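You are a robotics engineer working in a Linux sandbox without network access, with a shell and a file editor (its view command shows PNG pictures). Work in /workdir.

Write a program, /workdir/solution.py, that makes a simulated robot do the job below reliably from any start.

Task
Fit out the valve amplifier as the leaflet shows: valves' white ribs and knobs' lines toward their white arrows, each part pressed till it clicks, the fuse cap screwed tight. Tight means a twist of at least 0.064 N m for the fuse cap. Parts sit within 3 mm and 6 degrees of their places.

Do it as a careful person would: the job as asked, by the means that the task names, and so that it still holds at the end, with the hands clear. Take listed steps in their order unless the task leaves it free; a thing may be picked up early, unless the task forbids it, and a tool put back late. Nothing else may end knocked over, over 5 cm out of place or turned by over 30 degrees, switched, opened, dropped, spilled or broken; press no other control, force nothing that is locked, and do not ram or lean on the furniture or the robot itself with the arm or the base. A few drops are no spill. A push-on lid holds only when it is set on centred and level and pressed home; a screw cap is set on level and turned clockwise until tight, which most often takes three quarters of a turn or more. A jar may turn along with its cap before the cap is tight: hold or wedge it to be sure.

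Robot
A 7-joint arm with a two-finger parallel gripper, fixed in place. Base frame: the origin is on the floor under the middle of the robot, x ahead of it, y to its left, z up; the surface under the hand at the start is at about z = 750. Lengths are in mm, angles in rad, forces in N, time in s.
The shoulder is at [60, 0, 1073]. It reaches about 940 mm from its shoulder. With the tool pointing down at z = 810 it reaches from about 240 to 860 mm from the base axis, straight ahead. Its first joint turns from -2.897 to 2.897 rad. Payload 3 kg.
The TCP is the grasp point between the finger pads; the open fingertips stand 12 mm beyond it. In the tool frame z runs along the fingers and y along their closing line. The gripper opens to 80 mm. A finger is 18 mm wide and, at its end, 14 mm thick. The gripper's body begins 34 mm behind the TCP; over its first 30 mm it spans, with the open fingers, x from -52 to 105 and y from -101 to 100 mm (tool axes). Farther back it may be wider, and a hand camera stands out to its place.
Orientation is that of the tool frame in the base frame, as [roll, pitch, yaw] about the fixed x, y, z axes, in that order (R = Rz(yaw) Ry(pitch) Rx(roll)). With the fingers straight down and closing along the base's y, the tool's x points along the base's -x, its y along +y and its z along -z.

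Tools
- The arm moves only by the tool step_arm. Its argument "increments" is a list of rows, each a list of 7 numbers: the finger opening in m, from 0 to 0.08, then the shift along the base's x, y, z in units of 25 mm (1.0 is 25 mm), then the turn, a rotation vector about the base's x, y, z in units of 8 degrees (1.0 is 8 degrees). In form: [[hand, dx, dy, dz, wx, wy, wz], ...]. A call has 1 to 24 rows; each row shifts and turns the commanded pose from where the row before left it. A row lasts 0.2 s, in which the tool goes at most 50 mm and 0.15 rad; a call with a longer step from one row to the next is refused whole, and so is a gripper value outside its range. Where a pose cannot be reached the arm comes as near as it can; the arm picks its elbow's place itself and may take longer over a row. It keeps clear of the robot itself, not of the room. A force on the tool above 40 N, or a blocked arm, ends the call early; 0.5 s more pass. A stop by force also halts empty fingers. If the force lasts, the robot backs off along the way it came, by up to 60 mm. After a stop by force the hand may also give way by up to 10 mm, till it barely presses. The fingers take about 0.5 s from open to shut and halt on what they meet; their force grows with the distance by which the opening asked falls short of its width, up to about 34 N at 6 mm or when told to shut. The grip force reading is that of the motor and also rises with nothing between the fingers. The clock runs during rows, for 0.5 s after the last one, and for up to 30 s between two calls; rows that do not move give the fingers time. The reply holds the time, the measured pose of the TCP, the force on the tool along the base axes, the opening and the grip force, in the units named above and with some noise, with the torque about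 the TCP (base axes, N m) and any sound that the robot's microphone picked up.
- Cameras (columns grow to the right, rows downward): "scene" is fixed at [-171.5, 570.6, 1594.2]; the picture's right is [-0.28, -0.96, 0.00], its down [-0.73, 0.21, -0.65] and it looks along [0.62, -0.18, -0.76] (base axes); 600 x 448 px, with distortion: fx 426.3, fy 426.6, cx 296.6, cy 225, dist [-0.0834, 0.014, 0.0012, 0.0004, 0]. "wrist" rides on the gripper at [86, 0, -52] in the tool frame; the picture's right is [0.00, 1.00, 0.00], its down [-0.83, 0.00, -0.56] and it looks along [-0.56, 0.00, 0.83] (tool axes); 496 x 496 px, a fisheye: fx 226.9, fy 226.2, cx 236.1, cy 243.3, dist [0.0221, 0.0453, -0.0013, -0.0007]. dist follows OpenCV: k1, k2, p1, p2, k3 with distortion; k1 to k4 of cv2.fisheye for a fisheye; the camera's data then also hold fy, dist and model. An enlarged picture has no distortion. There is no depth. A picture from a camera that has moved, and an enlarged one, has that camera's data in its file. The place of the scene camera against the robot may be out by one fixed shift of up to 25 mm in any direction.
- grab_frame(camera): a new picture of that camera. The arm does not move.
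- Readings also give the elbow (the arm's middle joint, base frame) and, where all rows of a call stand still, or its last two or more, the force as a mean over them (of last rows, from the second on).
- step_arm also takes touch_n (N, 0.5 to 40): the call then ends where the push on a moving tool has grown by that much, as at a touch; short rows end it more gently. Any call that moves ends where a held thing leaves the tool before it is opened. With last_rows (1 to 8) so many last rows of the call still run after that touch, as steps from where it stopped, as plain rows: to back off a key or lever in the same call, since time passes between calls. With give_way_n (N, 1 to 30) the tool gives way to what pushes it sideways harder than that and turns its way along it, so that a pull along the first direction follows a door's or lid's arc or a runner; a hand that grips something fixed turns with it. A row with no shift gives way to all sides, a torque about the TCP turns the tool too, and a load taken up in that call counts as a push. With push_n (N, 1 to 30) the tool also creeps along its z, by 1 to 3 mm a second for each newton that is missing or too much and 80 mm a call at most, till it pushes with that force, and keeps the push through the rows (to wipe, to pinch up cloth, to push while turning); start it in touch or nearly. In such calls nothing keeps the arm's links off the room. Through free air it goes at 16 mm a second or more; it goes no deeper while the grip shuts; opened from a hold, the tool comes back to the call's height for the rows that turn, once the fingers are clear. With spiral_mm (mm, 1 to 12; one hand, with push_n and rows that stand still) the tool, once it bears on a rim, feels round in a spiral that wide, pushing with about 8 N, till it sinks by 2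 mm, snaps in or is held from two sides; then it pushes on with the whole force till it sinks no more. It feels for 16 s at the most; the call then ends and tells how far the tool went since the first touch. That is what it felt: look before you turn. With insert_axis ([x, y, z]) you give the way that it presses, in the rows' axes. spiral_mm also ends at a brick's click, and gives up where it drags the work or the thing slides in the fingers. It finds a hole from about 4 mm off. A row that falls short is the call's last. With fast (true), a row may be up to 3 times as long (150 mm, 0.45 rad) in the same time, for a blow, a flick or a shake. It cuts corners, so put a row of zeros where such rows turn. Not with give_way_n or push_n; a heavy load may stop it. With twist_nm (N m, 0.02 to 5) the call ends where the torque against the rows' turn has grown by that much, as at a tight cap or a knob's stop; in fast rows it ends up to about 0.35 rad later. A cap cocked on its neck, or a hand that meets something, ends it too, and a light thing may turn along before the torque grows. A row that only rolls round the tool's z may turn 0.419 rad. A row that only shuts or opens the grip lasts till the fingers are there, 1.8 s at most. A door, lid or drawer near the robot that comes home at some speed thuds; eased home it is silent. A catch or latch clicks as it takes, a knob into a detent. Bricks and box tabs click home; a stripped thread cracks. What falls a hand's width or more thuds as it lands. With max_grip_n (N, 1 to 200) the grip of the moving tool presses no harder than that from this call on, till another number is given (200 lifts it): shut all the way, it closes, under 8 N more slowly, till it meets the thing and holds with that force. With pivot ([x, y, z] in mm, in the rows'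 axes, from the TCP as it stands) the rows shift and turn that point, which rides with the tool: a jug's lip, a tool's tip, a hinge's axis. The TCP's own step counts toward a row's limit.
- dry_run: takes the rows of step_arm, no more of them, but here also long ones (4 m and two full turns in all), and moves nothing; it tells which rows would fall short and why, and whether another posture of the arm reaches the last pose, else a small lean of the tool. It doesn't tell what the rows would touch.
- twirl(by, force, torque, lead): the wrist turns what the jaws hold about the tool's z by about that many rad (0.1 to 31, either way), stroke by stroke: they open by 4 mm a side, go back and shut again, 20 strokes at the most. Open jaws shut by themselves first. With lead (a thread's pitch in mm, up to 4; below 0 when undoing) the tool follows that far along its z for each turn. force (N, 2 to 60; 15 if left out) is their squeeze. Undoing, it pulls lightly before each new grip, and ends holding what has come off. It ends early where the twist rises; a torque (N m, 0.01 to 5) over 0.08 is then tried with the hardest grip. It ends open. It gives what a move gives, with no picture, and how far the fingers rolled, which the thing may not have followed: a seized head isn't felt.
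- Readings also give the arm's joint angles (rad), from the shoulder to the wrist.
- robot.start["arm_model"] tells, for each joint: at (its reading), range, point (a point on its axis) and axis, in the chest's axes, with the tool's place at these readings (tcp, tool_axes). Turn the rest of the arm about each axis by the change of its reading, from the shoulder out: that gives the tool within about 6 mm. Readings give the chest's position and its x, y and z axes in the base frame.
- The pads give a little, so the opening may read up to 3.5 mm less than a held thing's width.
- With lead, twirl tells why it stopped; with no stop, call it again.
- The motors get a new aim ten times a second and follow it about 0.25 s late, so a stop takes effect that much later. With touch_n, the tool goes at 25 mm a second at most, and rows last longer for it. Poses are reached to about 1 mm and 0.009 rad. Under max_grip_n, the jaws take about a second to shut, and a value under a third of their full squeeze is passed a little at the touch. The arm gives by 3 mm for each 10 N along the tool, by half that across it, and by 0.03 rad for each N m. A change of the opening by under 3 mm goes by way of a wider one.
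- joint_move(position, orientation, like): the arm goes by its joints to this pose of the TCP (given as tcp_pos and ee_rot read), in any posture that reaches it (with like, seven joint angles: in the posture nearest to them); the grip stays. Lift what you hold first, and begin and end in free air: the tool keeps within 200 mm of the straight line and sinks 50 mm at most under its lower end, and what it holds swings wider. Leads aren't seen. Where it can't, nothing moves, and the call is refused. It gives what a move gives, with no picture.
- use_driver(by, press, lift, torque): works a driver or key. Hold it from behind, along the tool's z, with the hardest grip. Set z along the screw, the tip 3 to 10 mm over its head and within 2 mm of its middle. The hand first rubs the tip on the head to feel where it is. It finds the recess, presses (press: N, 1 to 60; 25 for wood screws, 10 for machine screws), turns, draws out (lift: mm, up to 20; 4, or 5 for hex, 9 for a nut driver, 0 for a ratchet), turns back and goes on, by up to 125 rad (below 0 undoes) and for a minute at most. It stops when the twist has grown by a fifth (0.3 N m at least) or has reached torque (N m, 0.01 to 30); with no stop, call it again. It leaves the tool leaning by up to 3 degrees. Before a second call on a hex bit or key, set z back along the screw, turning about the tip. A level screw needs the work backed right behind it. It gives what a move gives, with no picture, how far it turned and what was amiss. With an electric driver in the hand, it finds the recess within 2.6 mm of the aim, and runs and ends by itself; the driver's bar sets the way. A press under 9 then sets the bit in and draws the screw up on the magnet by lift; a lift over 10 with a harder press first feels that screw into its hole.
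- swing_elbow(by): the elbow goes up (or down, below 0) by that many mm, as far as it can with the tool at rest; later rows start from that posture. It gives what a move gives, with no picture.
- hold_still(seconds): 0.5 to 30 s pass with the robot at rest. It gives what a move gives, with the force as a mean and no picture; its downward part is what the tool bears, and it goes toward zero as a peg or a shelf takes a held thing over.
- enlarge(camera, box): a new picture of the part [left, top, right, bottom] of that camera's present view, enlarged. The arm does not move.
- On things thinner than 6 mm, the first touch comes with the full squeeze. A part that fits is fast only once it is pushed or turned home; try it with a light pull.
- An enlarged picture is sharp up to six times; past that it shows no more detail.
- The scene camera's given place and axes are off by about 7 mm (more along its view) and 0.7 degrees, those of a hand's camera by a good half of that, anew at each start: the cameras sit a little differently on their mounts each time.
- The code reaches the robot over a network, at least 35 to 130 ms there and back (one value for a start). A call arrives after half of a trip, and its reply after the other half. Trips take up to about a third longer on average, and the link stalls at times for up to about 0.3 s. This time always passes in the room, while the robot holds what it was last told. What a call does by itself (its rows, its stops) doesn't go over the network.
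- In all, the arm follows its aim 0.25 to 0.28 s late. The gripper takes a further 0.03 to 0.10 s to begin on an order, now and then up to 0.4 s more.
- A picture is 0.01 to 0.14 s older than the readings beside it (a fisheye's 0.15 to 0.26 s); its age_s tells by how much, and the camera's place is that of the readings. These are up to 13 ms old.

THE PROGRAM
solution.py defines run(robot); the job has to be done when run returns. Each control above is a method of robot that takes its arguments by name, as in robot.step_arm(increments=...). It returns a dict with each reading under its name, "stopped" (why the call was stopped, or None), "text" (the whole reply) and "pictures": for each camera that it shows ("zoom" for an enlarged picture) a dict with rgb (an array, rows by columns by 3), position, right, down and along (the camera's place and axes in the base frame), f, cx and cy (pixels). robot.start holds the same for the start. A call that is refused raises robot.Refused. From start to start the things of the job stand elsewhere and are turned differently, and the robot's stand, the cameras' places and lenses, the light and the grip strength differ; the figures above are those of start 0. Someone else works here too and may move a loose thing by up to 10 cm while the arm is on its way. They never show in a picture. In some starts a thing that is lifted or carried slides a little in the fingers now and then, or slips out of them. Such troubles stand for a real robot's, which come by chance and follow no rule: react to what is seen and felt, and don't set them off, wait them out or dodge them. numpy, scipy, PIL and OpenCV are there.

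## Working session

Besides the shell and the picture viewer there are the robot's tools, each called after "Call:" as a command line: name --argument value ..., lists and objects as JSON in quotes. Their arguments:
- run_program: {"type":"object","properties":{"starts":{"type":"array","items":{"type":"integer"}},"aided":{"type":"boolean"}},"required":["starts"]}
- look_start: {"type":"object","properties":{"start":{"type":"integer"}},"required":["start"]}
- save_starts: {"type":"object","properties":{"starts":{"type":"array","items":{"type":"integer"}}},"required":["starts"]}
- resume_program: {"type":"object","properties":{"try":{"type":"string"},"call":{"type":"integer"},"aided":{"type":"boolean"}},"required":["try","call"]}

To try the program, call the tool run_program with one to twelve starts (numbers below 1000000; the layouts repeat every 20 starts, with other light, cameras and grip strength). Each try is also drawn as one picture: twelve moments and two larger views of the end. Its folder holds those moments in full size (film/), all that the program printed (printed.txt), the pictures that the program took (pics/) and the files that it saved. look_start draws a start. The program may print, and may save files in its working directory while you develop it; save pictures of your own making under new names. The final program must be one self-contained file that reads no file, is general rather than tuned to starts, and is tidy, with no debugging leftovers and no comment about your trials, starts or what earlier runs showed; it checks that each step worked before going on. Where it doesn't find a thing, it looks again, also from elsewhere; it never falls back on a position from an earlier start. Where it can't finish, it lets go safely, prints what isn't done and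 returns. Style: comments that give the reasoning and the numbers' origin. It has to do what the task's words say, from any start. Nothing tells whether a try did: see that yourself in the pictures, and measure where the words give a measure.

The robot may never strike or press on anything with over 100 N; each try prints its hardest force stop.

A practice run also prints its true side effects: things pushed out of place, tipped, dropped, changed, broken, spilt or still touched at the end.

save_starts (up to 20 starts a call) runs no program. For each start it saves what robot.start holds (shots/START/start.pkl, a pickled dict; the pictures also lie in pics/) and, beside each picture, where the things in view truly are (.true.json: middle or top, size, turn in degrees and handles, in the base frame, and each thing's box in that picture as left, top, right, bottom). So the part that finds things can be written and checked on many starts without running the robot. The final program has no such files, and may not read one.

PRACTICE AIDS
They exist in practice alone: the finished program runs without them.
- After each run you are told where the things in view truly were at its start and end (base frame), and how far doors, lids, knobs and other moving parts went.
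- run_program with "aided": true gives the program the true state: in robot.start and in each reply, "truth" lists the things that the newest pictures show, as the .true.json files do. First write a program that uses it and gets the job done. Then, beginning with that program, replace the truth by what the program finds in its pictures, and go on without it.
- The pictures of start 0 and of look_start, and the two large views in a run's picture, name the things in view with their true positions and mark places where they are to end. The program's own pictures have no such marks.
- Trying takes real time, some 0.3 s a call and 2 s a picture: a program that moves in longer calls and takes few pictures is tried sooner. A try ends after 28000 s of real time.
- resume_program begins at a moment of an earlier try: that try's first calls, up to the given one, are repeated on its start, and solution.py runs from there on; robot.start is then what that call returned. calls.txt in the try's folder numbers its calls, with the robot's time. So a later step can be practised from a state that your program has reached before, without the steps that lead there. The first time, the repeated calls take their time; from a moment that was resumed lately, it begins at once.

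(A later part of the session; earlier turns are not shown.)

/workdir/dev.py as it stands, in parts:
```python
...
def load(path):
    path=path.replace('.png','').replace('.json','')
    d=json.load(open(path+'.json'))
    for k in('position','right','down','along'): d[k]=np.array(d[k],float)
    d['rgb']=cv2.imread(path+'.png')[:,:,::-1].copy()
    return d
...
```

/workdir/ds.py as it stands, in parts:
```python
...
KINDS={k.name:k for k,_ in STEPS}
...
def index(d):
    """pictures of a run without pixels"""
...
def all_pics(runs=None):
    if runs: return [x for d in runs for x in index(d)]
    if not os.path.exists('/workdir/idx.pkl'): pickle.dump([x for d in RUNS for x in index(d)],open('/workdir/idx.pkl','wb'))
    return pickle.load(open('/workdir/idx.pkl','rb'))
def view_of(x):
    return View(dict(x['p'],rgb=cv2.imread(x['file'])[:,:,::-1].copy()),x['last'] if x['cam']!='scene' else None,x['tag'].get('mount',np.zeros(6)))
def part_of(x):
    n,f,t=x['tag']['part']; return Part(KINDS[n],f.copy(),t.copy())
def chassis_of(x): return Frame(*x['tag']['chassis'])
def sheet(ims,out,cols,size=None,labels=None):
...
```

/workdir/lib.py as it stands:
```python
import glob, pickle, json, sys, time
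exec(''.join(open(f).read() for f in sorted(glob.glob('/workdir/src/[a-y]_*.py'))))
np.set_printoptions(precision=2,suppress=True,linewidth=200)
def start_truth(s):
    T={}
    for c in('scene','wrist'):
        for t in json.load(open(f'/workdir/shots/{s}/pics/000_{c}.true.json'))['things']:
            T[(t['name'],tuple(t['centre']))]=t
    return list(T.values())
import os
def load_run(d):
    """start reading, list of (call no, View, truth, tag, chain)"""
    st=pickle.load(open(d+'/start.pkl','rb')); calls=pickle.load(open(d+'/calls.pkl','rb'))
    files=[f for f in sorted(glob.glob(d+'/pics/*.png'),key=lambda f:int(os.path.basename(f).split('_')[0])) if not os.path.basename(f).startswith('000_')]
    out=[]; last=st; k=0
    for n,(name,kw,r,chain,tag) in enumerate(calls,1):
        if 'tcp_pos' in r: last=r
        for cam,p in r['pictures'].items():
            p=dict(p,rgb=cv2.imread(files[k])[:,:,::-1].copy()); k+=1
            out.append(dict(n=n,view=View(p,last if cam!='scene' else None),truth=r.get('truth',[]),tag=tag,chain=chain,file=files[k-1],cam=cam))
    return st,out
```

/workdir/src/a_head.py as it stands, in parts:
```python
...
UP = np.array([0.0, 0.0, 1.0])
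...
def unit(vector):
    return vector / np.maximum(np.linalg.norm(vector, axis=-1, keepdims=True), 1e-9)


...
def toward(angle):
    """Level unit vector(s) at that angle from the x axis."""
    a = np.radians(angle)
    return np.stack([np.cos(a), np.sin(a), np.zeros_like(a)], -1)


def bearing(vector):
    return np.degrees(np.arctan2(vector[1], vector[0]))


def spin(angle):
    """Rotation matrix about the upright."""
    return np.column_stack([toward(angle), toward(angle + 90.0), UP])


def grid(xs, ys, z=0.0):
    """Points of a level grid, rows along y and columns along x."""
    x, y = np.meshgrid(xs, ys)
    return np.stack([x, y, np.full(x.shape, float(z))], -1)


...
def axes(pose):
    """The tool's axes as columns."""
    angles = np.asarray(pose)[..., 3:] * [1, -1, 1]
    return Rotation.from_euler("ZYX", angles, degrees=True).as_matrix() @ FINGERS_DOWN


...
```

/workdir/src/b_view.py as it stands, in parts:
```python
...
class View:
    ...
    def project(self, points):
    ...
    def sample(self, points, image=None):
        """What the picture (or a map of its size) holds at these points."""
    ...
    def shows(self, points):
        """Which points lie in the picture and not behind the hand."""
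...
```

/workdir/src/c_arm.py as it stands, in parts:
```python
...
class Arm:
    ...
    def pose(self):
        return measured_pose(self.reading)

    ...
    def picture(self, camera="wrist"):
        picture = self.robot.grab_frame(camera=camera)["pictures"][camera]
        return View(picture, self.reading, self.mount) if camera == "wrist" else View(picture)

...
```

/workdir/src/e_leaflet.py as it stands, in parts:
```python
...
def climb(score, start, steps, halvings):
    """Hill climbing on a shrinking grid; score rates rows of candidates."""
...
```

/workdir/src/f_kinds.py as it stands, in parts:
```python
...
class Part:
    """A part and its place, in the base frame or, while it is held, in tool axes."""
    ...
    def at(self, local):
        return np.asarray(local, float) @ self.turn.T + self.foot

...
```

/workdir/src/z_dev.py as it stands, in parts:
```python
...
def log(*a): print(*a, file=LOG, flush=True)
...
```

View /tmp/m.png

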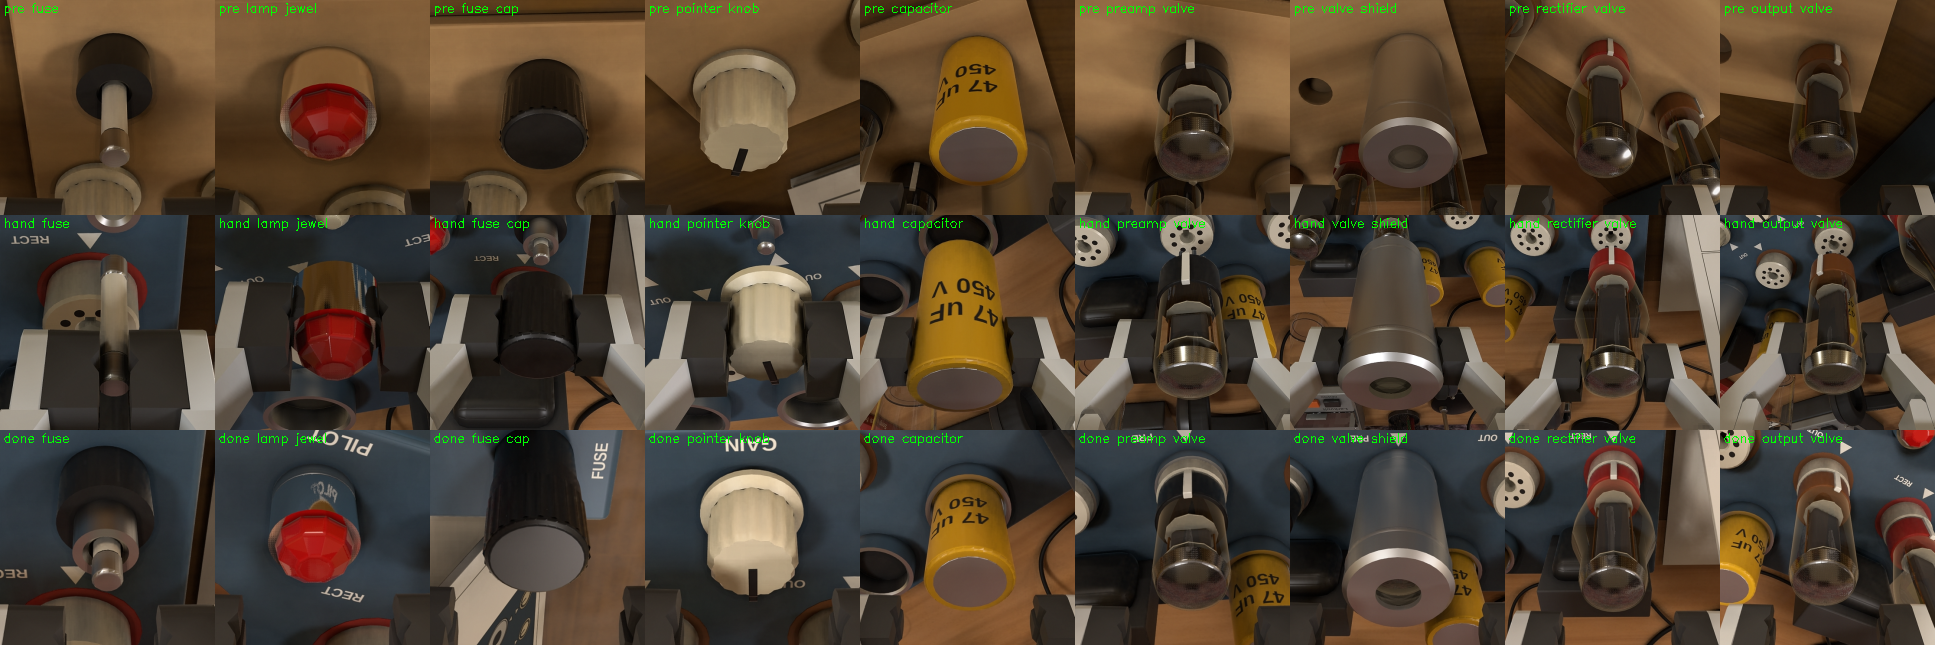

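```bash
cd /workdir && python3 - <<'E'
from ds import *
P=all_pics()
# side-view rectification on the upright plane through the axis, square to the view: gives the silhouette profile
ims=[];L=[]
for name,run,what in (('preamp valve','022_start61','hand'),('output valve','022_start62','hand'),('rectifier valve','022_start60','hand'),('valve shield','022_start61','hand'),('preamp valve','022_start66','loc'),('rectifier valve','022_start66','loc'),('fuse','022_start69','loc'),('valve shield','022_start63','loc')):
    x=[x for x in P if x['run']==run and x['what']==what and x['tag']['part'][0]==name][0]
    ims.append(view_of(x).rgb*1.25); L.append(what+' '+name)
sheet(ims,'/tmp/m.png',4,None,L)
E
```

```text
(no output)
```

View /tmp/m.png

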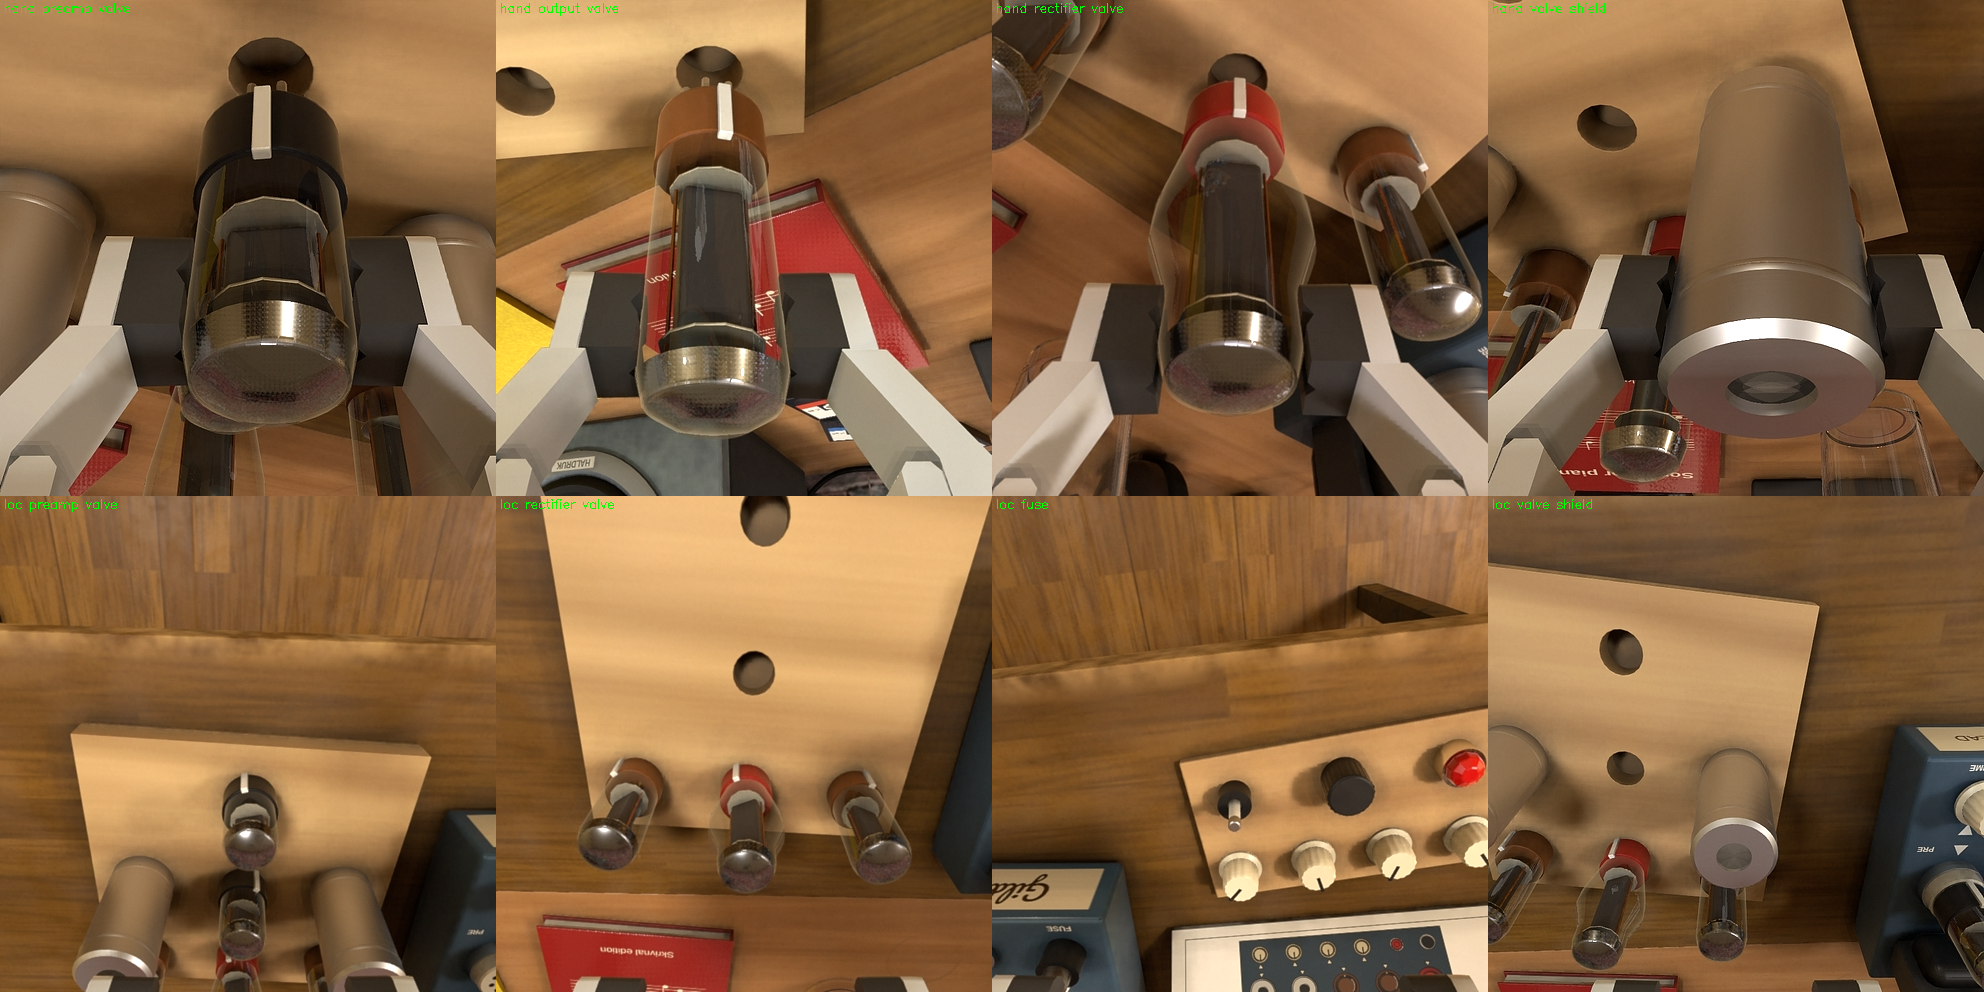

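```bash
cd /workdir && cat > h1.py <<'E'
from ds import *
P=all_pics()
def grads(view,sig):
    im=cv2.GaussianBlur(np.log(view.rgb+10),(0,0),sig)
    return cv2.Sobel(im,-1,1,0,ksize=3)/8*sig,cv2.Sobel(im,-1,0,1,ksize=3)/8*sig
def resp(view,G,pts,tan):
    d=unit(view.project(pts+0.1*tan)-view.project(pts))
    gx,gy=view.sample(pts,G[0]),view.sample(pts,G[1])
    n=np.linalg.norm(gx*-d[...,1:]+gy*d[...,:1],axis=-1); t=np.linalg.norm(gx*d[...,:1]+gy*d[...,1:],axis=-1)
    e=np.maximum(n-t,0); return e/(e+0.05)
def hough(view,part,hs,rs,sig=1.5,span=70):
    eye=(view.centre-part.foot)@part.turn; a=bearing(eye)+np.linspace(-span,span,21)
    pts=hs[:,None,None,None]*UP+rs[None,:,None,None]*toward(a)
    w=part.at(pts); tan=np.broadcast_to(toward(a+90)@part.turn.T,w.shape)
    return resp(view,grads(view,sig),w,tan).mean(-1)
if __name__=='__main__':
    ims=[]
    for name,k in KINDS.items():
        xs=[x for x in P if x['what'] in('pre','hand','loc','done') and x['cam']=='zoom' and x['tag']['part'][0]==name][::2][:60]
        hs=np.linspace(-3,k.height+4,230); rs=np.linspace(0,22,110)
        H=np.mean([hough(view_of(x),part_of(x),hs,rs) for x in xs],0)
        ims.append(cv2.resize(H[::-1]*400,None,fx=2,fy=3))
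    sheet(ims,'/tmp/m.png',9,None,list(KINDS))
E
time python3 h1.py
```

```text
real	1m6.817s
user	0m59.807s
sys	0m9.245s
```

View /tmp/m.png

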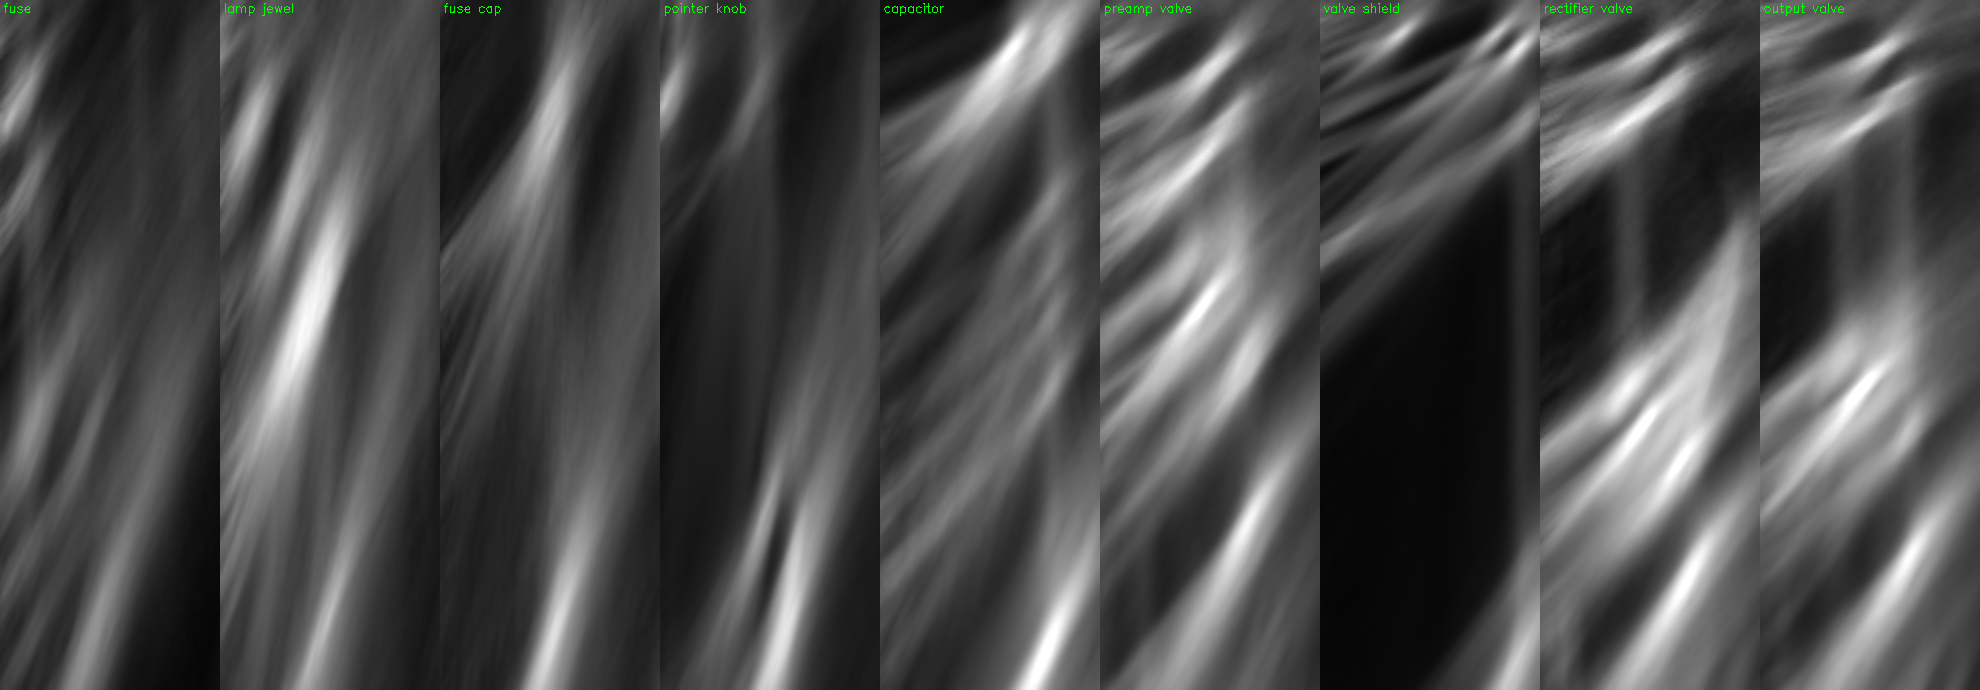

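```bash
cd /workdir && cat > v1.py <<'E'
from ds import *
class Edges:
    def __init__(s,view,sig):
        s.view=view; im=cv2.GaussianBlur(np.log(view.rgb+10),(0,0),sig)
        s.gx,s.gy=cv2.Sobel(im,-1,1,0,ksize=3)/8*sig,cv2.Sobel(im,-1,0,1,ksize=3)/8*sig
    def at(s,pts,tan):
        v=s.view; d=unit(v.project(pts+0.1*tan)-v.project(pts))
        gx,gy=v.sample(pts,s.gx),v.sample(pts,s.gy)
        n=np.linalg.norm(gx*-d[...,1:]+gy*d[...,:1],axis=-1); t=np.linalg.norm(gx*d[...,:1]+gy*d[...,1:],axis=-1)
        e=np.maximum(n-t,0); return e/(e+0.05)
def contour(rims,eye,keep=None):
    H,R=np.transpose(rims); f=bearing(eye); d=np.hypot(*eye[:2]); pts=[];tan=[];idx=[]
    for k,(h,r) in enumerate(rims):
        a=f+np.linspace(0,360,36,endpoint=False); pts.append(r*toward(a)+h*UP); tan.append(toward(a+90)); idx+= [k]*36
    for k,((h0,r0),(h1,r1)) in enumerate(zip(rims,rims[1:])):
        if keep is not None and k not in keep[1] or keep is None and h1-h0<2.5: continue
        c=(r0+(eye[2]-h0)*(r1-r0)/(h1-h0))/d
        n=keep[1][k] if keep else 8
        t=np.linspace(0.1,0.9,n)[:,None]
        for sg in(-1,1):
            w=toward(f+sg*np.degrees(np.arccos(np.clip(c,-1,1)))); p0,p1=r0*w+h0*UP,r1*w+h1*UP
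            pts.append(p0+t*(p1-p0)); tan.append(np.tile(unit(p1-p0),(n,1))); idx+=[100+k if abs(c)<1 else -1]*n
    pts,tan,idx=np.vstack(pts),np.vstack(tan),np.array(idx)
    ray=eye-pts; q=pts[:,None]+ray[:,None]/ray[:,None,2:]*np.linspace(0.3,H[-1]-H[0],60)[:,None]
    hid=(np.hypot(q[...,0],q[...,1])<np.interp(q[...,2],H,R,0,0)-0.15).any(1)
    return pts,tan,idx,~hid&(idx>=0)
def dome(top): return [(14,15),(32,15),(32.01,13),(top-11,12.3),(top-5,12)]
RIMS={'fuse':[(12,3.1),(25.5,3.2),(31.5,3.2)],'lamp jewel':[(0,9.5),(10,9.3),(11,8.3),(15,7.2),(19,3.5)],'fuse cap':[(0,11.5),(20.3,11.5),(22,10.3)],
'pointer knob':[(0,12.3),(2.5,12.3),(2.51,10.4),(19.3,9.2)],'capacitor':[(0,17),(55,17),(56.7,13.45)],'valve shield':[(0,19.6),(75,19.6),(77.7,17.75),(77.71,7.95)],
'preamp valve':dome(69),'output valve':dome(90),'rectifier valve':dome(102)}
def placed(x):
    p=part_of(x)
    if x['what']!='done': p.foot[2]+=chassis_of(x).origin[2]-750
    return p
def scale(view,part): return np.linalg.norm(view.centre-part.at(part.kind.height/2*UP))/view.picture['f']
def fit_xy(view,part,rims,reach=2.0):
    eye=(view.centre-part.foot)@part.turn; pts,tan,idx,vis=contour(rims,eye); w=part.at(pts); vis&=view.shows(w); w,t=w[vis],tan[vis]@part.turn.T
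    best=np.zeros(2); mm=scale(view,part)
    for s in(0.8,0.35,0.15):
        E=Edges(view,max(s/mm,1.0))
        f=lambda rows:E.at(w+np.c_[rows,np.zeros(len(rows))][:,None],t).mean(-1)
        if s==0.8:
            g=grid(*[np.arange(-reach,reach+.01,0.5)]*2).reshape(-1,3)[:,:2]; best=g[f(g).argmax()]
        best,val=climb(f,best,[s/2]*2,2)
    return Part(part.kind,part.foot+[*best,0],part.turn),val,E
def draw(view,part,rims,gain=1.3):
    im=np.clip(view.rgb*gain,0,255).astype(np.uint8).copy(); pts,tan,idx,vis=contour(rims,(view.centre-part.foot)@part.turn); w=part.at(pts); vis&=view.shows(w)
    for p in view.project(w[vis]): cv2.circle(im,tuple((p*16).astype(int)),20,(0,255,255),-1,cv2.LINE_AA,4)
    return im
E
cat > c1.py <<'E'
from v1 import *
P=all_pics(); out={}
rng=np.random.default_rng(0)
for name in sys.argv[1:]:
    name=[k for k in KINDS if k.startswith(name) and (name!='fuse' or k=='fuse')][0]
    rims=np.array(RIMS[name],float)
    xs=[]
    for what,n in(('pre',10),('hand',12),('loc',8),('done',8)):
        c=[x for x in P if x['what']==what and x['cam']=='zoom' and x['tag']['part'][0]==name and x['run']>'021']
        if name=='fuse' and what=='done': continue
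        xs+=[c[i] for i in rng.permutation(len(c))[:n]]
    V=[view_of(x) for x in xs]; Q=[placed(x) for x in xs]
    for it in range(4):
        F=[fit_xy(v,p,rims) for v,p in zip(V,Q)]
        keep=(None,{k:8 for k in range(len(rims)-1) if rims[k+1,0]-rims[k,0]>=2.5})
        if it<2: Es=[Edges(v,max(0.35/scale(v,p),1)) for v,p in zip(V,Q)]
        else: Es=[f[2] for f in F]
        # each rim on its own: grid over (h,r); side lines count for the rim's radius
        for k in range(len(rims)):
            dh,dr=np.meshgrid(np.linspace(-1,1,21)*(2.0 if it<2 else 0.6),np.linspace(-1,1,21)*(1.0 if it<2 else 0.3),indexing='ij'); S=0;N=0
            for x,v,(p,_,_),E in zip(xs,V,F,Es):
                if x['what']=='done' and k==0 and name in('capacitor','valve shield'): continue
                pts,tan,idx,vis=contour(rims,(v.centre-p.foot)@p.turn); m=vis&(idx==k)&v.shows(p.at(pts))
                if not m.any(): continue
                q=pts[m]; rad=unit(q*[1,1,0]); w=p.at(q+dh[...,None,None]*UP+dr[...,None,None]*rad)
                S=S+E.at(w,tan[m]@p.turn.T).sum(-1); N+=m.sum()
            if N:
                i=np.unravel_index(S.argmax(),S.shape); rims[k]+=dh[i],dr[i]
                if it==3: print('   rim',rims[k],'resp %.2f'%(S[i]/N),'n %.0f'%(N/len(xs)))
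        rims[:,0]=np.maximum.accumulate(rims[:,0]+np.arange(len(rims))*1e-4)
    d=np.array([(f[0].foot-p.foot)@axes(v.pose) for f,p,v in zip(F,Q,V)]); W=np.array([x['what'] for x in xs])
    print(name,'score %.2f min %.2f'%(np.mean([f[1] for f in F]),min(f[1] for f in F)),*[f'{w} {d[W==w,:2].mean(0)}±{d[W==w,:2].std(0)}' for w in('pre','hand','loc','done') if (W==w).any()],flush=True)
    pickle.dump((rims,[draw(V[i],F[i][0],rims) for i in(0,11)]),open(f'/tmp/rim_{name}.pkl','wb'))
E
(python3 c1.py fuse lamp "fuse cap" pointer capac > /tmp/a.txt 2>&1 & python3 c1.py valve preamp output rect > /tmp/b.txt 2>&1; wait); cat /tmp/a.txt /tmp/b.txt
python3 - <<'E'
from ds import *
I=[pickle.load(open(f'/tmp/rim_{n}.pkl','rb'))[1] for n in KINDS]
sheet([i[k] for i in I for k in (0,1)],'/tmp/m.png',6,330)
E
```

```text
   rim [12.06  3.01] resp 0.59 n 23
   rim [24.48  1.64] resp 0.55 n 20
   rim [31.3   3.06] resp 0.64 n 32
fuse score 0.54 min 0.31 pre [0.31 0.18]±[0.56 0.6 ] hand [-0.61  0.33]±[0.87 0.67] loc [ 0.33 -0.11]±[0.47 0.55]
   rim [-1.88 10.63] resp 0.58 n 20
   rim [9.4  8.83] resp 0.74 n 21
   rim [9.4  8.83] resp 0.74 n 21
   rim [15.4   7.96] resp 0.63 n 33
   rim [19.    3.59] resp 0.62 n 36
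lamp jewel score 0.64 min 0.08 pre [-1.5   0.03]±[0.81 0.8 ] hand [-1.93 -0.2 ]±[0.69 0.47] loc [-0.33 -0.25]±[0.68 0.89] done [-0.54  0.07]±[0.39 0.37]
   rim [-0.54 11.35] resp 0.68 n 19
   rim [20.82 11.15] resp 0.68 n 35
   rim [20.82 11.16] resp 0.68 n 35
fuse cap score 0.68 min 0.35 pre [0.14 0.64]±[0.49 0.57] hand [0.  0.1]±[0.39 0.56] loc [0.28 0.43]±[0.54 0.65] done [4.11 0.92]±[0.72 0.61]
   rim [ 0.54 12.65] resp 0.81 n 13
   rim [ 1.14 13.03] resp 0.74 n 23
   rim [ 4.75 10.63] resp 0.59 n 19
   rim [19.9   8.83] resp 0.59 n 36
pointer knob score 0.63 min 0.49 pre [1.12 0.04]±[0.65 0.42] hand [1.43 0.16]±[0.66 0.41] loc [0.49 0.05]±[0.48 0.72] done [2.03 0.13]±[0.43 0.18]
   rim [ 0.64 16.86] resp 0.75 n 13
   rim [55.06 17.13] resp 0.68 n 35
   rim [56.5  13.55] resp 0.80 n 36
capacitor score 0.73 min 0.14 pre [-0.05 -0.  ]±[0.64 0.76] hand [-0.13  0.1 ]±[0.63 0.56] loc [ 0.21 -0.12]±[0.48 0.64] done [-0.24  0.19]±[0.56 0.42]
   rim [-0.14 19.77] resp 0.58 n 13
   rim [75.6  19.73] resp 0.82 n 27
   rim [77.7  17.71] resp 0.71 n 36
   rim [77.71  7.95] resp 0.68 n 36
valve shield score 0.70 min 0.60 pre [ 0.25 -0.12]±[0.57 0.51] hand [ 0.16 -0.23]±[0.72 0.44] loc [ 0.06 -0.09]±[0.37 0.68] done [0.36 0.29]±[0.59 0.26]
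   rim [12.5  15.02] resp 0.70 n 19
   rim [30.22 13.83] resp 0.66 n 19
   rim [30.18 13.81] resp 0.66 n 19
   rim [58.96 13.01] resp 0.60 n 20
   rim [64.66 11.93] resp 0.63 n 36
preamp valve score 0.64 min 0.55 pre [-1.39 -0.06]±[0.58 0.83] hand [-2.73 -0.11]±[0.44 0.63] loc [-1.35 -0.28]±[0.61 0.63] done [-1.1   0.43]±[0.8  0.43]
   rim [13.54 15.15] resp 0.65 n 19
   rim [30.06 14.35] resp 0.60 n 19
   rim [30.06 14.35] resp 0.60 n 19
   rim [80.34 13.62] resp 0.54 n 20
   rim [86.06 12.43] resp 0.61 n 36
output valve score 0.60 min 0.37 pre [-1.04  0.18]±[0.45 0.6 ] hand [-2.24  0.26]±[0.75 0.56] loc [-0.69  0.36]±[0.74 0.54] done [-0.2   0.65]±[0.58 0.39]
   rim [12.6  15.12] resp 0.71 n 19
   rim [31.18 14.35] resp 0.69 n 19
   rim [31.24 14.37] resp 0.69 n 19
   rim [92.66 13.52] resp 0.62 n 20
   rim [97.38 11.9 ] resp 0.63 n 36
rectifier valve score 0.63 min 0.57 pre [-1.24  0.03]±[0.67 0.44] hand [-1.54  0.16]±[0.7  0.77] loc [-1.11  0.13]±[0.53 0.61] done [-1.   0.1]±[0.6 0.2]
```

View /tmp/m.png

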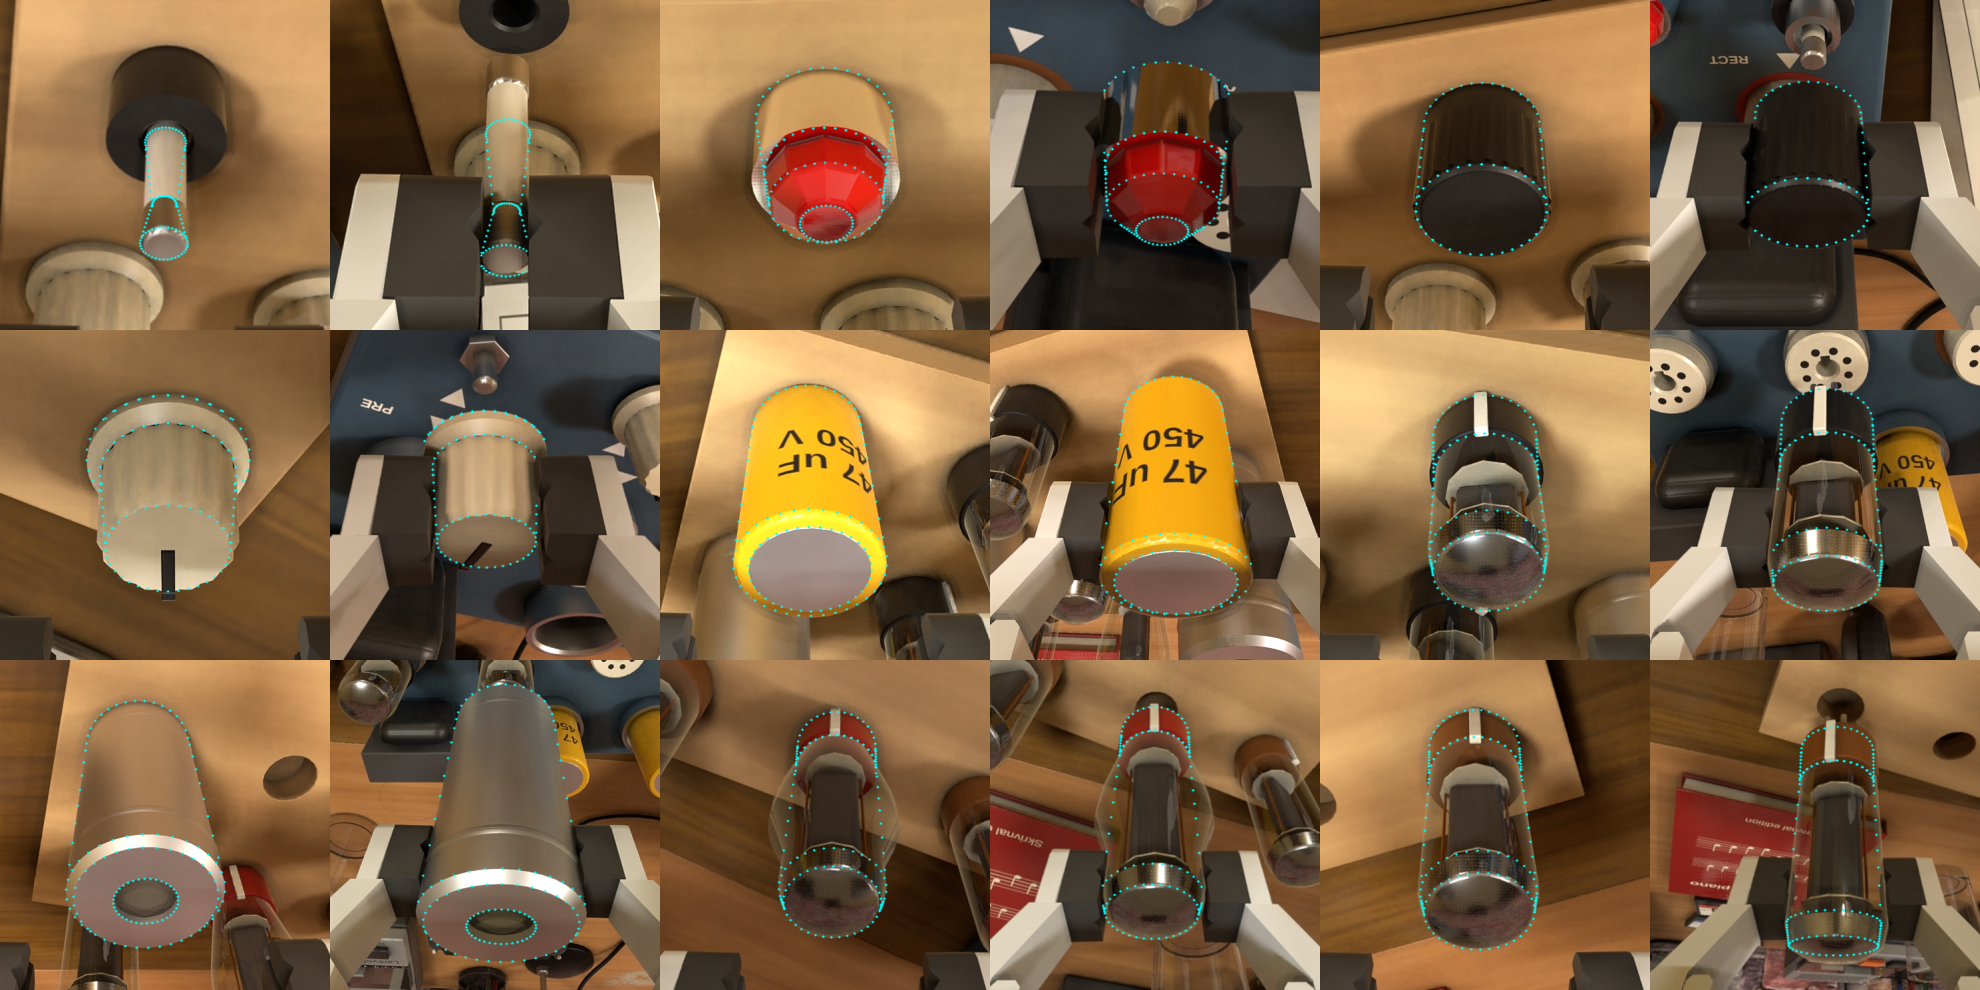

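```bash
cd /workdir && python3 - <<'E'
s=open('v1.py').read()
i=s.index('def dome(top)'); j=s.index('def placed')
s=s[:i]+'''def dome(top): return [(14,15),(32,15),(top-9.5,13),(top-3.5,12)]
RIMS={'fuse':[(0,3.15),(6.5,3.1),(25.5,3.1),(31.5,3.1)],'lamp jewel':[(0,9.5),(10.5,8.8),(16,7.2),(20,3.5)],'fuse cap':[(0,11.3),(21,11.1)],
'pointer knob':[(0,12.4),(3.2,10.5),(19,9.0)],'capacitor':[(0,17),(55,17),(56.5,13.5)],'valve shield':[(0,19.7),(75.6,19.7),(77.7,17.7),(77.71,7.95)],
'preamp valve':dome(69),'output valve':dome(90),'rectifier valve':dome(102)}
'''+s[j:]
open('v1.py','w').write(s)
E
cat > c1.py <<'E'
from v1 import *
P=all_pics(); out={}
rng=np.random.default_rng(0)
for name in sys.argv[1:]:
    name=[k for k in KINDS if k.startswith(name) and (name!='fuse' or k=='fuse')][0]
    rims=np.array(RIMS[name],float)
    xs=[]
    for what,n in(('pre',16),('hand',20),('loc',12)):
        c=[x for x in P if x['what']==what and x['cam']=='zoom' and x['tag']['part'][0]==name and x['run']>'021']
        xs+=[c[i] for i in rng.permutation(len(c))[:n]]
    V=[view_of(x) for x in xs]; Q=[placed(x) for x in xs]; W=np.array([x['what'] for x in xs])
    for it in range(4):
        F=[fit_xy(v,p,rims) for v,p in zip(V,Q)]
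        d=np.array([(f[0].foot-p.foot)@spin(v.pose[3]) for f,p,v in zip(F,Q,V)]); good=np.array([f[1] for f in F])>0.3
        if it==3: print(name,'score %.2f min %.2f'%(np.mean([f[1] for f in F]),min(f[1] for f in F)),*[f'{w} {d[good&(W==w),:2].mean(0)}±{d[good&(W==w),:2].std(0)}' for w in('pre','hand','loc')],flush=True)
        Z=[Part(f[0].kind,f[0].foot-spin(v.pose[3])@[d[good&(W==w),0].mean(),0,0],f[0].turn) for f,v,w in zip(F,V,W)]
        Es=[Edges(v,max(0.35/scale(v,p),1)) for v,p in zip(V,Q)] if it<2 else [f[2] for f in F]
        for k in range(len(rims)):
            dh,dr=np.meshgrid(np.linspace(-1,1,21)*(1.5 if it<2 else 0.6),np.linspace(-1,1,21)*(0.6 if it<2 else 0.3),indexing='ij'); S=0;N=0
            for x,v,p,E,g in zip(xs,V,Z,Es,good):
                if not g or name=='fuse' and k<2 and x['what']!='hand': continue
                pts,tan,idx,vis=contour(rims,(v.centre-p.foot)@p.turn); vis&=v.shows(p.at(pts)); m=vis&(idx==k)
                if not m.any(): continue
                q=pts[m]; rad=unit(q*[1,1,0]); w=p.at(q+dh[...,None,None]*UP+dr[...,None,None]*rad)
                S=S+E.at(w,tan[m]@p.turn.T).sum(-1); N+=m.sum()
            if N:
                i=np.unravel_index(S.argmax(),S.shape); rims[k]+=dh[i],dr[i]
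                if it==3: print('   rim',rims[k],'resp %.2f'%(S[i]/N),'n %.0f'%(N/len(xs)))
        rims[:,0]=np.maximum.accumulate(rims[:,0]+np.arange(len(rims))*1e-4)
    # side lines: response against radius offset at several heights
    for k in range(len(rims)-1):
        dr=np.linspace(-1.5,1.5,31); S=np.zeros((31,8)); N=np.zeros(8)+1e-9
        for x,v,p,E,g in zip(xs,V,Z,Es,good):
            pts,tan,idx,vis=contour(rims,(v.centre-p.foot)@p.turn); m=idx==100+k
            if m.sum()!=16 or not g: continue
            q=pts[m]; ok=v.shows(p.at(q)); r=E.at(p.at(q+dr[:,None,None]*unit(q*[1,1,0])),tan[m]@p.turn.T)*ok
            S+=r[:,:8]+r[:,8:]; N+=ok[:8]*1+ok[8:]
        if N.max()>1: print('   side',k,'dr',dr[S.argmax(0)],'resp',S.max(0)/N)
    pickle.dump((rims,[draw(V[i],F[i][0],rims) for i in(0,17)]),open(f'/tmp/rim_{name}.pkl','wb'))
E
(python3 c1.py fuse lamp "fuse cap" pointer capac > /tmp/a.txt 2>&1 & python3 c1.py valve preamp output rect > /tmp/b.txt 2>&1; wait); cat /tmp/a.txt /tmp/b.txt
```

```text
fuse score 0.46 min 0.28 pre [2.85 0.09]±[0.71 0.55] hand [0.27 0.19]±[1.05 0.58] loc [1.16 0.04]±[0.66 0.59]
   rim [0.3  3.09] resp 0.66 n 9
   rim [5.03 2.92] resp 0.73 n 9
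   rim [28.95  2.8 ] resp 0.26 n 19
   rim [32.34  1.96] resp 0.50 n 33
   side 0 dr [0.  0.  0.  0.1 0.1 0.2 0.2 0.2] resp [0.32 0.35 0.34 0.34 0.34 0.31 0.31 0.33]
   side 1 dr [0.  0.  0.  0.1 0.1 0.1 0.1 0.2] resp [0.59 0.82 0.77 0.78 0.82 0.81 0.75 0.39]
   side 2 dr [0.5 0.6 0.6 0.7 0.7 0.7 0.8 0.5] resp [0.45 0.51 0.57 0.63 0.63 0.62 0.62 0.6 ]
lamp jewel score 0.63 min 0.10 pre [-0.11  0.08]±[0.67 0.72] hand [ 0.08 -0.06]±[0.84 0.47] loc [-0.18  0.01]±[0.63 0.92]
   rim [-0.36 10.4 ] resp 0.59 n 18
   rim [10.92  8.8 ] resp 0.72 n 20
   rim [16.54  7.77] resp 0.62 n 31
   rim [20.    3.53] resp 0.67 n 34
   side 0 dr [0.3 0.5 0.7 1.  1.1 1.4 1.4 0. ] resp [0.54 0.57 0.58 0.56 0.58 0.61 0.67 0.68]
   side 1 dr [ 0.   0.   0.   0.1 -0.1 -0.1 -0.1 -0.1] resp [0.71 0.73 0.76 0.76 0.78 0.78 0.8  0.75]
   side 2 dr [0.1 0.1 0.1 0.1 0.1 0.  0.2 0.1] resp [0.78 0.76 0.81 0.82 0.81 0.77 0.79 0.79]
fuse cap score 0.75 min 0.58 pre [-0.15  0.52]±[0.5  0.62] hand [0.05 0.06]±[0.7 0.5] loc [0.02 0.4 ]±[0.63 0.62]
   rim [-0.42 11.45] resp 0.80 n 19
   rim [20.82 11.37] resp 0.74 n 33
   side 0 dr [-0.1 -0.1 -0.1 -0.1 -0.1 -0.1 -0.1 -0.1] resp [0.64 0.72 0.76 0.7  0.72 0.77 0.76 0.74]
pointer knob score 0.62 min 0.49 pre [-0.03  0.05]±[0.57 0.53] hand [-0.02 -0.06]±[0.55 0.44] loc [0.07 0.21]±[0.33 0.62]
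   rim [ 1.56 13.  ] resp 0.74 n 21
   rim [ 3.53 10.62] resp 0.60 n 18
   rim [19.15  8.94] resp 0.61 n 36
   side 1 dr [1.5 1.  0.5 0.6 0.7 0.9 0.9 1.1] resp [0.61 0.5  0.7  0.69 0.75 0.77 0.8  0.76]
capacitor score 0.74 min 0.14 pre [ 0.02 -0.05]±[0.6  0.58] hand [-0.01  0.06]±[0.83 0.64] loc [0.06 0.13]±[0.52 0.59]
   rim [ 0.81 16.85] resp 0.76 n 17
   rim [55.15 17.12] resp 0.69 n 33
   rim [56.65 13.56] resp 0.82 n 35
   side 0 dr [ 0.   0.   0.   0.  -0.1 -0.1 -0.3 -0.1] resp [0.75 0.77 0.77 0.76 0.74 0.75 0.75 0.8 ]
valve shield score 0.68 min 0.60 pre [-0.04 -0.  ]±[0.58 0.56] hand [ 0.06 -0.19]±[0.62 0.47] loc [-0.08  0.  ]±[0.58 0.65]
   rim [-0.57 19.76] resp 0.55 n 17
   rim [75.45 19.76] resp 0.81 n 27
   rim [77.55 17.76] resp 0.71 n 36
   rim [77.56  7.98] resp 0.66 n 36
   side 0 dr [0.3 0.  0.  0.  0.  0.  0.  0.2] resp [0.54 0.56 0.59 0.59 0.62 0.66 0.72 0.69]
preamp valve score 0.64 min 0.52 pre [-0.14  0.18]±[0.41 0.66] hand [ 0.11 -0.15]±[0.83 0.6 ] loc [-0.27 -0.18]±[0.57 0.61]
   rim [15.71 14.79] resp 0.68 n 17
   rim [31.91 14.82] resp 0.65 n 19
   rim [60.46 12.58] resp 0.60 n 19
   rim [66.19 11.61] resp 0.63 n 36
   side 0 dr [ 0.   0.   0.   0.   0.  -0.6 -0.4 -1.5] resp [0.64 0.66 0.65 0.7  0.69 0.73 0.78 0.87]
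   side 1 dr [-1.1 -1.5 -1.5 -1.1 -0.1  0.1  0.4  0.6] resp [0.89 0.6  0.66 0.59 0.56 0.6  0.59 0.63]
   side 2 dr [0.7 0.6 0.6 0.5 0.5 0.4 0.4 0.3] resp [0.67 0.69 0.71 0.73 0.74 0.74 0.68 0.66]
output valve score 0.62 min 0.49 pre [0.02 0.18]±[0.64 0.46] hand [-0.01  0.09]±[0.67 0.75] loc [0.05 0.16]±[0.6  0.62]
   rim [15.35 14.79] resp 0.66 n 19
   rim [32.06 14.07] resp 0.61 n 19
   rim [81.22 13.09] resp 0.57 n 19
   rim [87.01 12.18] resp 0.64 n 36
   side 0 dr [-0.1  0.   0.1  0.1  0.   0.2 -0.3  0. ] resp [0.63 0.64 0.62 0.61 0.62 0.63 0.74 0.81]
   side 1 dr [ 0.  -0.6  0.3  0.4  0.6  0.7  0.9  0.9] resp [0.68 0.61 0.57 0.6  0.62 0.69 0.74 0.72]
   side 2 dr [0.9 1.  0.9 0.8 0.7 0.  0.6 0.5] resp [0.77 0.78 0.77 0.75 0.72 0.67 0.61 0.54]
rectifier valve score 0.62 min 0.52 pre [0.04 0.09]±[0.71 0.47] hand [-0.03  0.05]±[0.79 0.69] loc [0.07 0.17]±[0.64 0.58]
   rim [14.81 14.88] resp 0.65 n 19
   rim [32.72 14.01] resp 0.66 n 19
   rim [93.64 13.36] resp 0.64 n 20
   rim [98.59 11.85] resp 0.62 n 36
   side 0 dr [ 0.1  0.1 -0.1  0.2  0.5 -0.7 -0.1  0.2] resp [0.63 0.63 0.66 0.68 0.64 0.63 0.6  0.56]
   side 1 dr [ 0.5 -1.5  0.7  1.4  0.6 -0.7 -0.7  0.1] resp [0.55 0.41 0.32 0.23 0.27 0.33 0.52 0.76]
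   side 2 dr [0.  0.  0.  0.1 0.1 0.1 0.1 0.1] resp [0.78 0.79 0.8  0.8  0.79 0.75 0.72 0.7 ]
```

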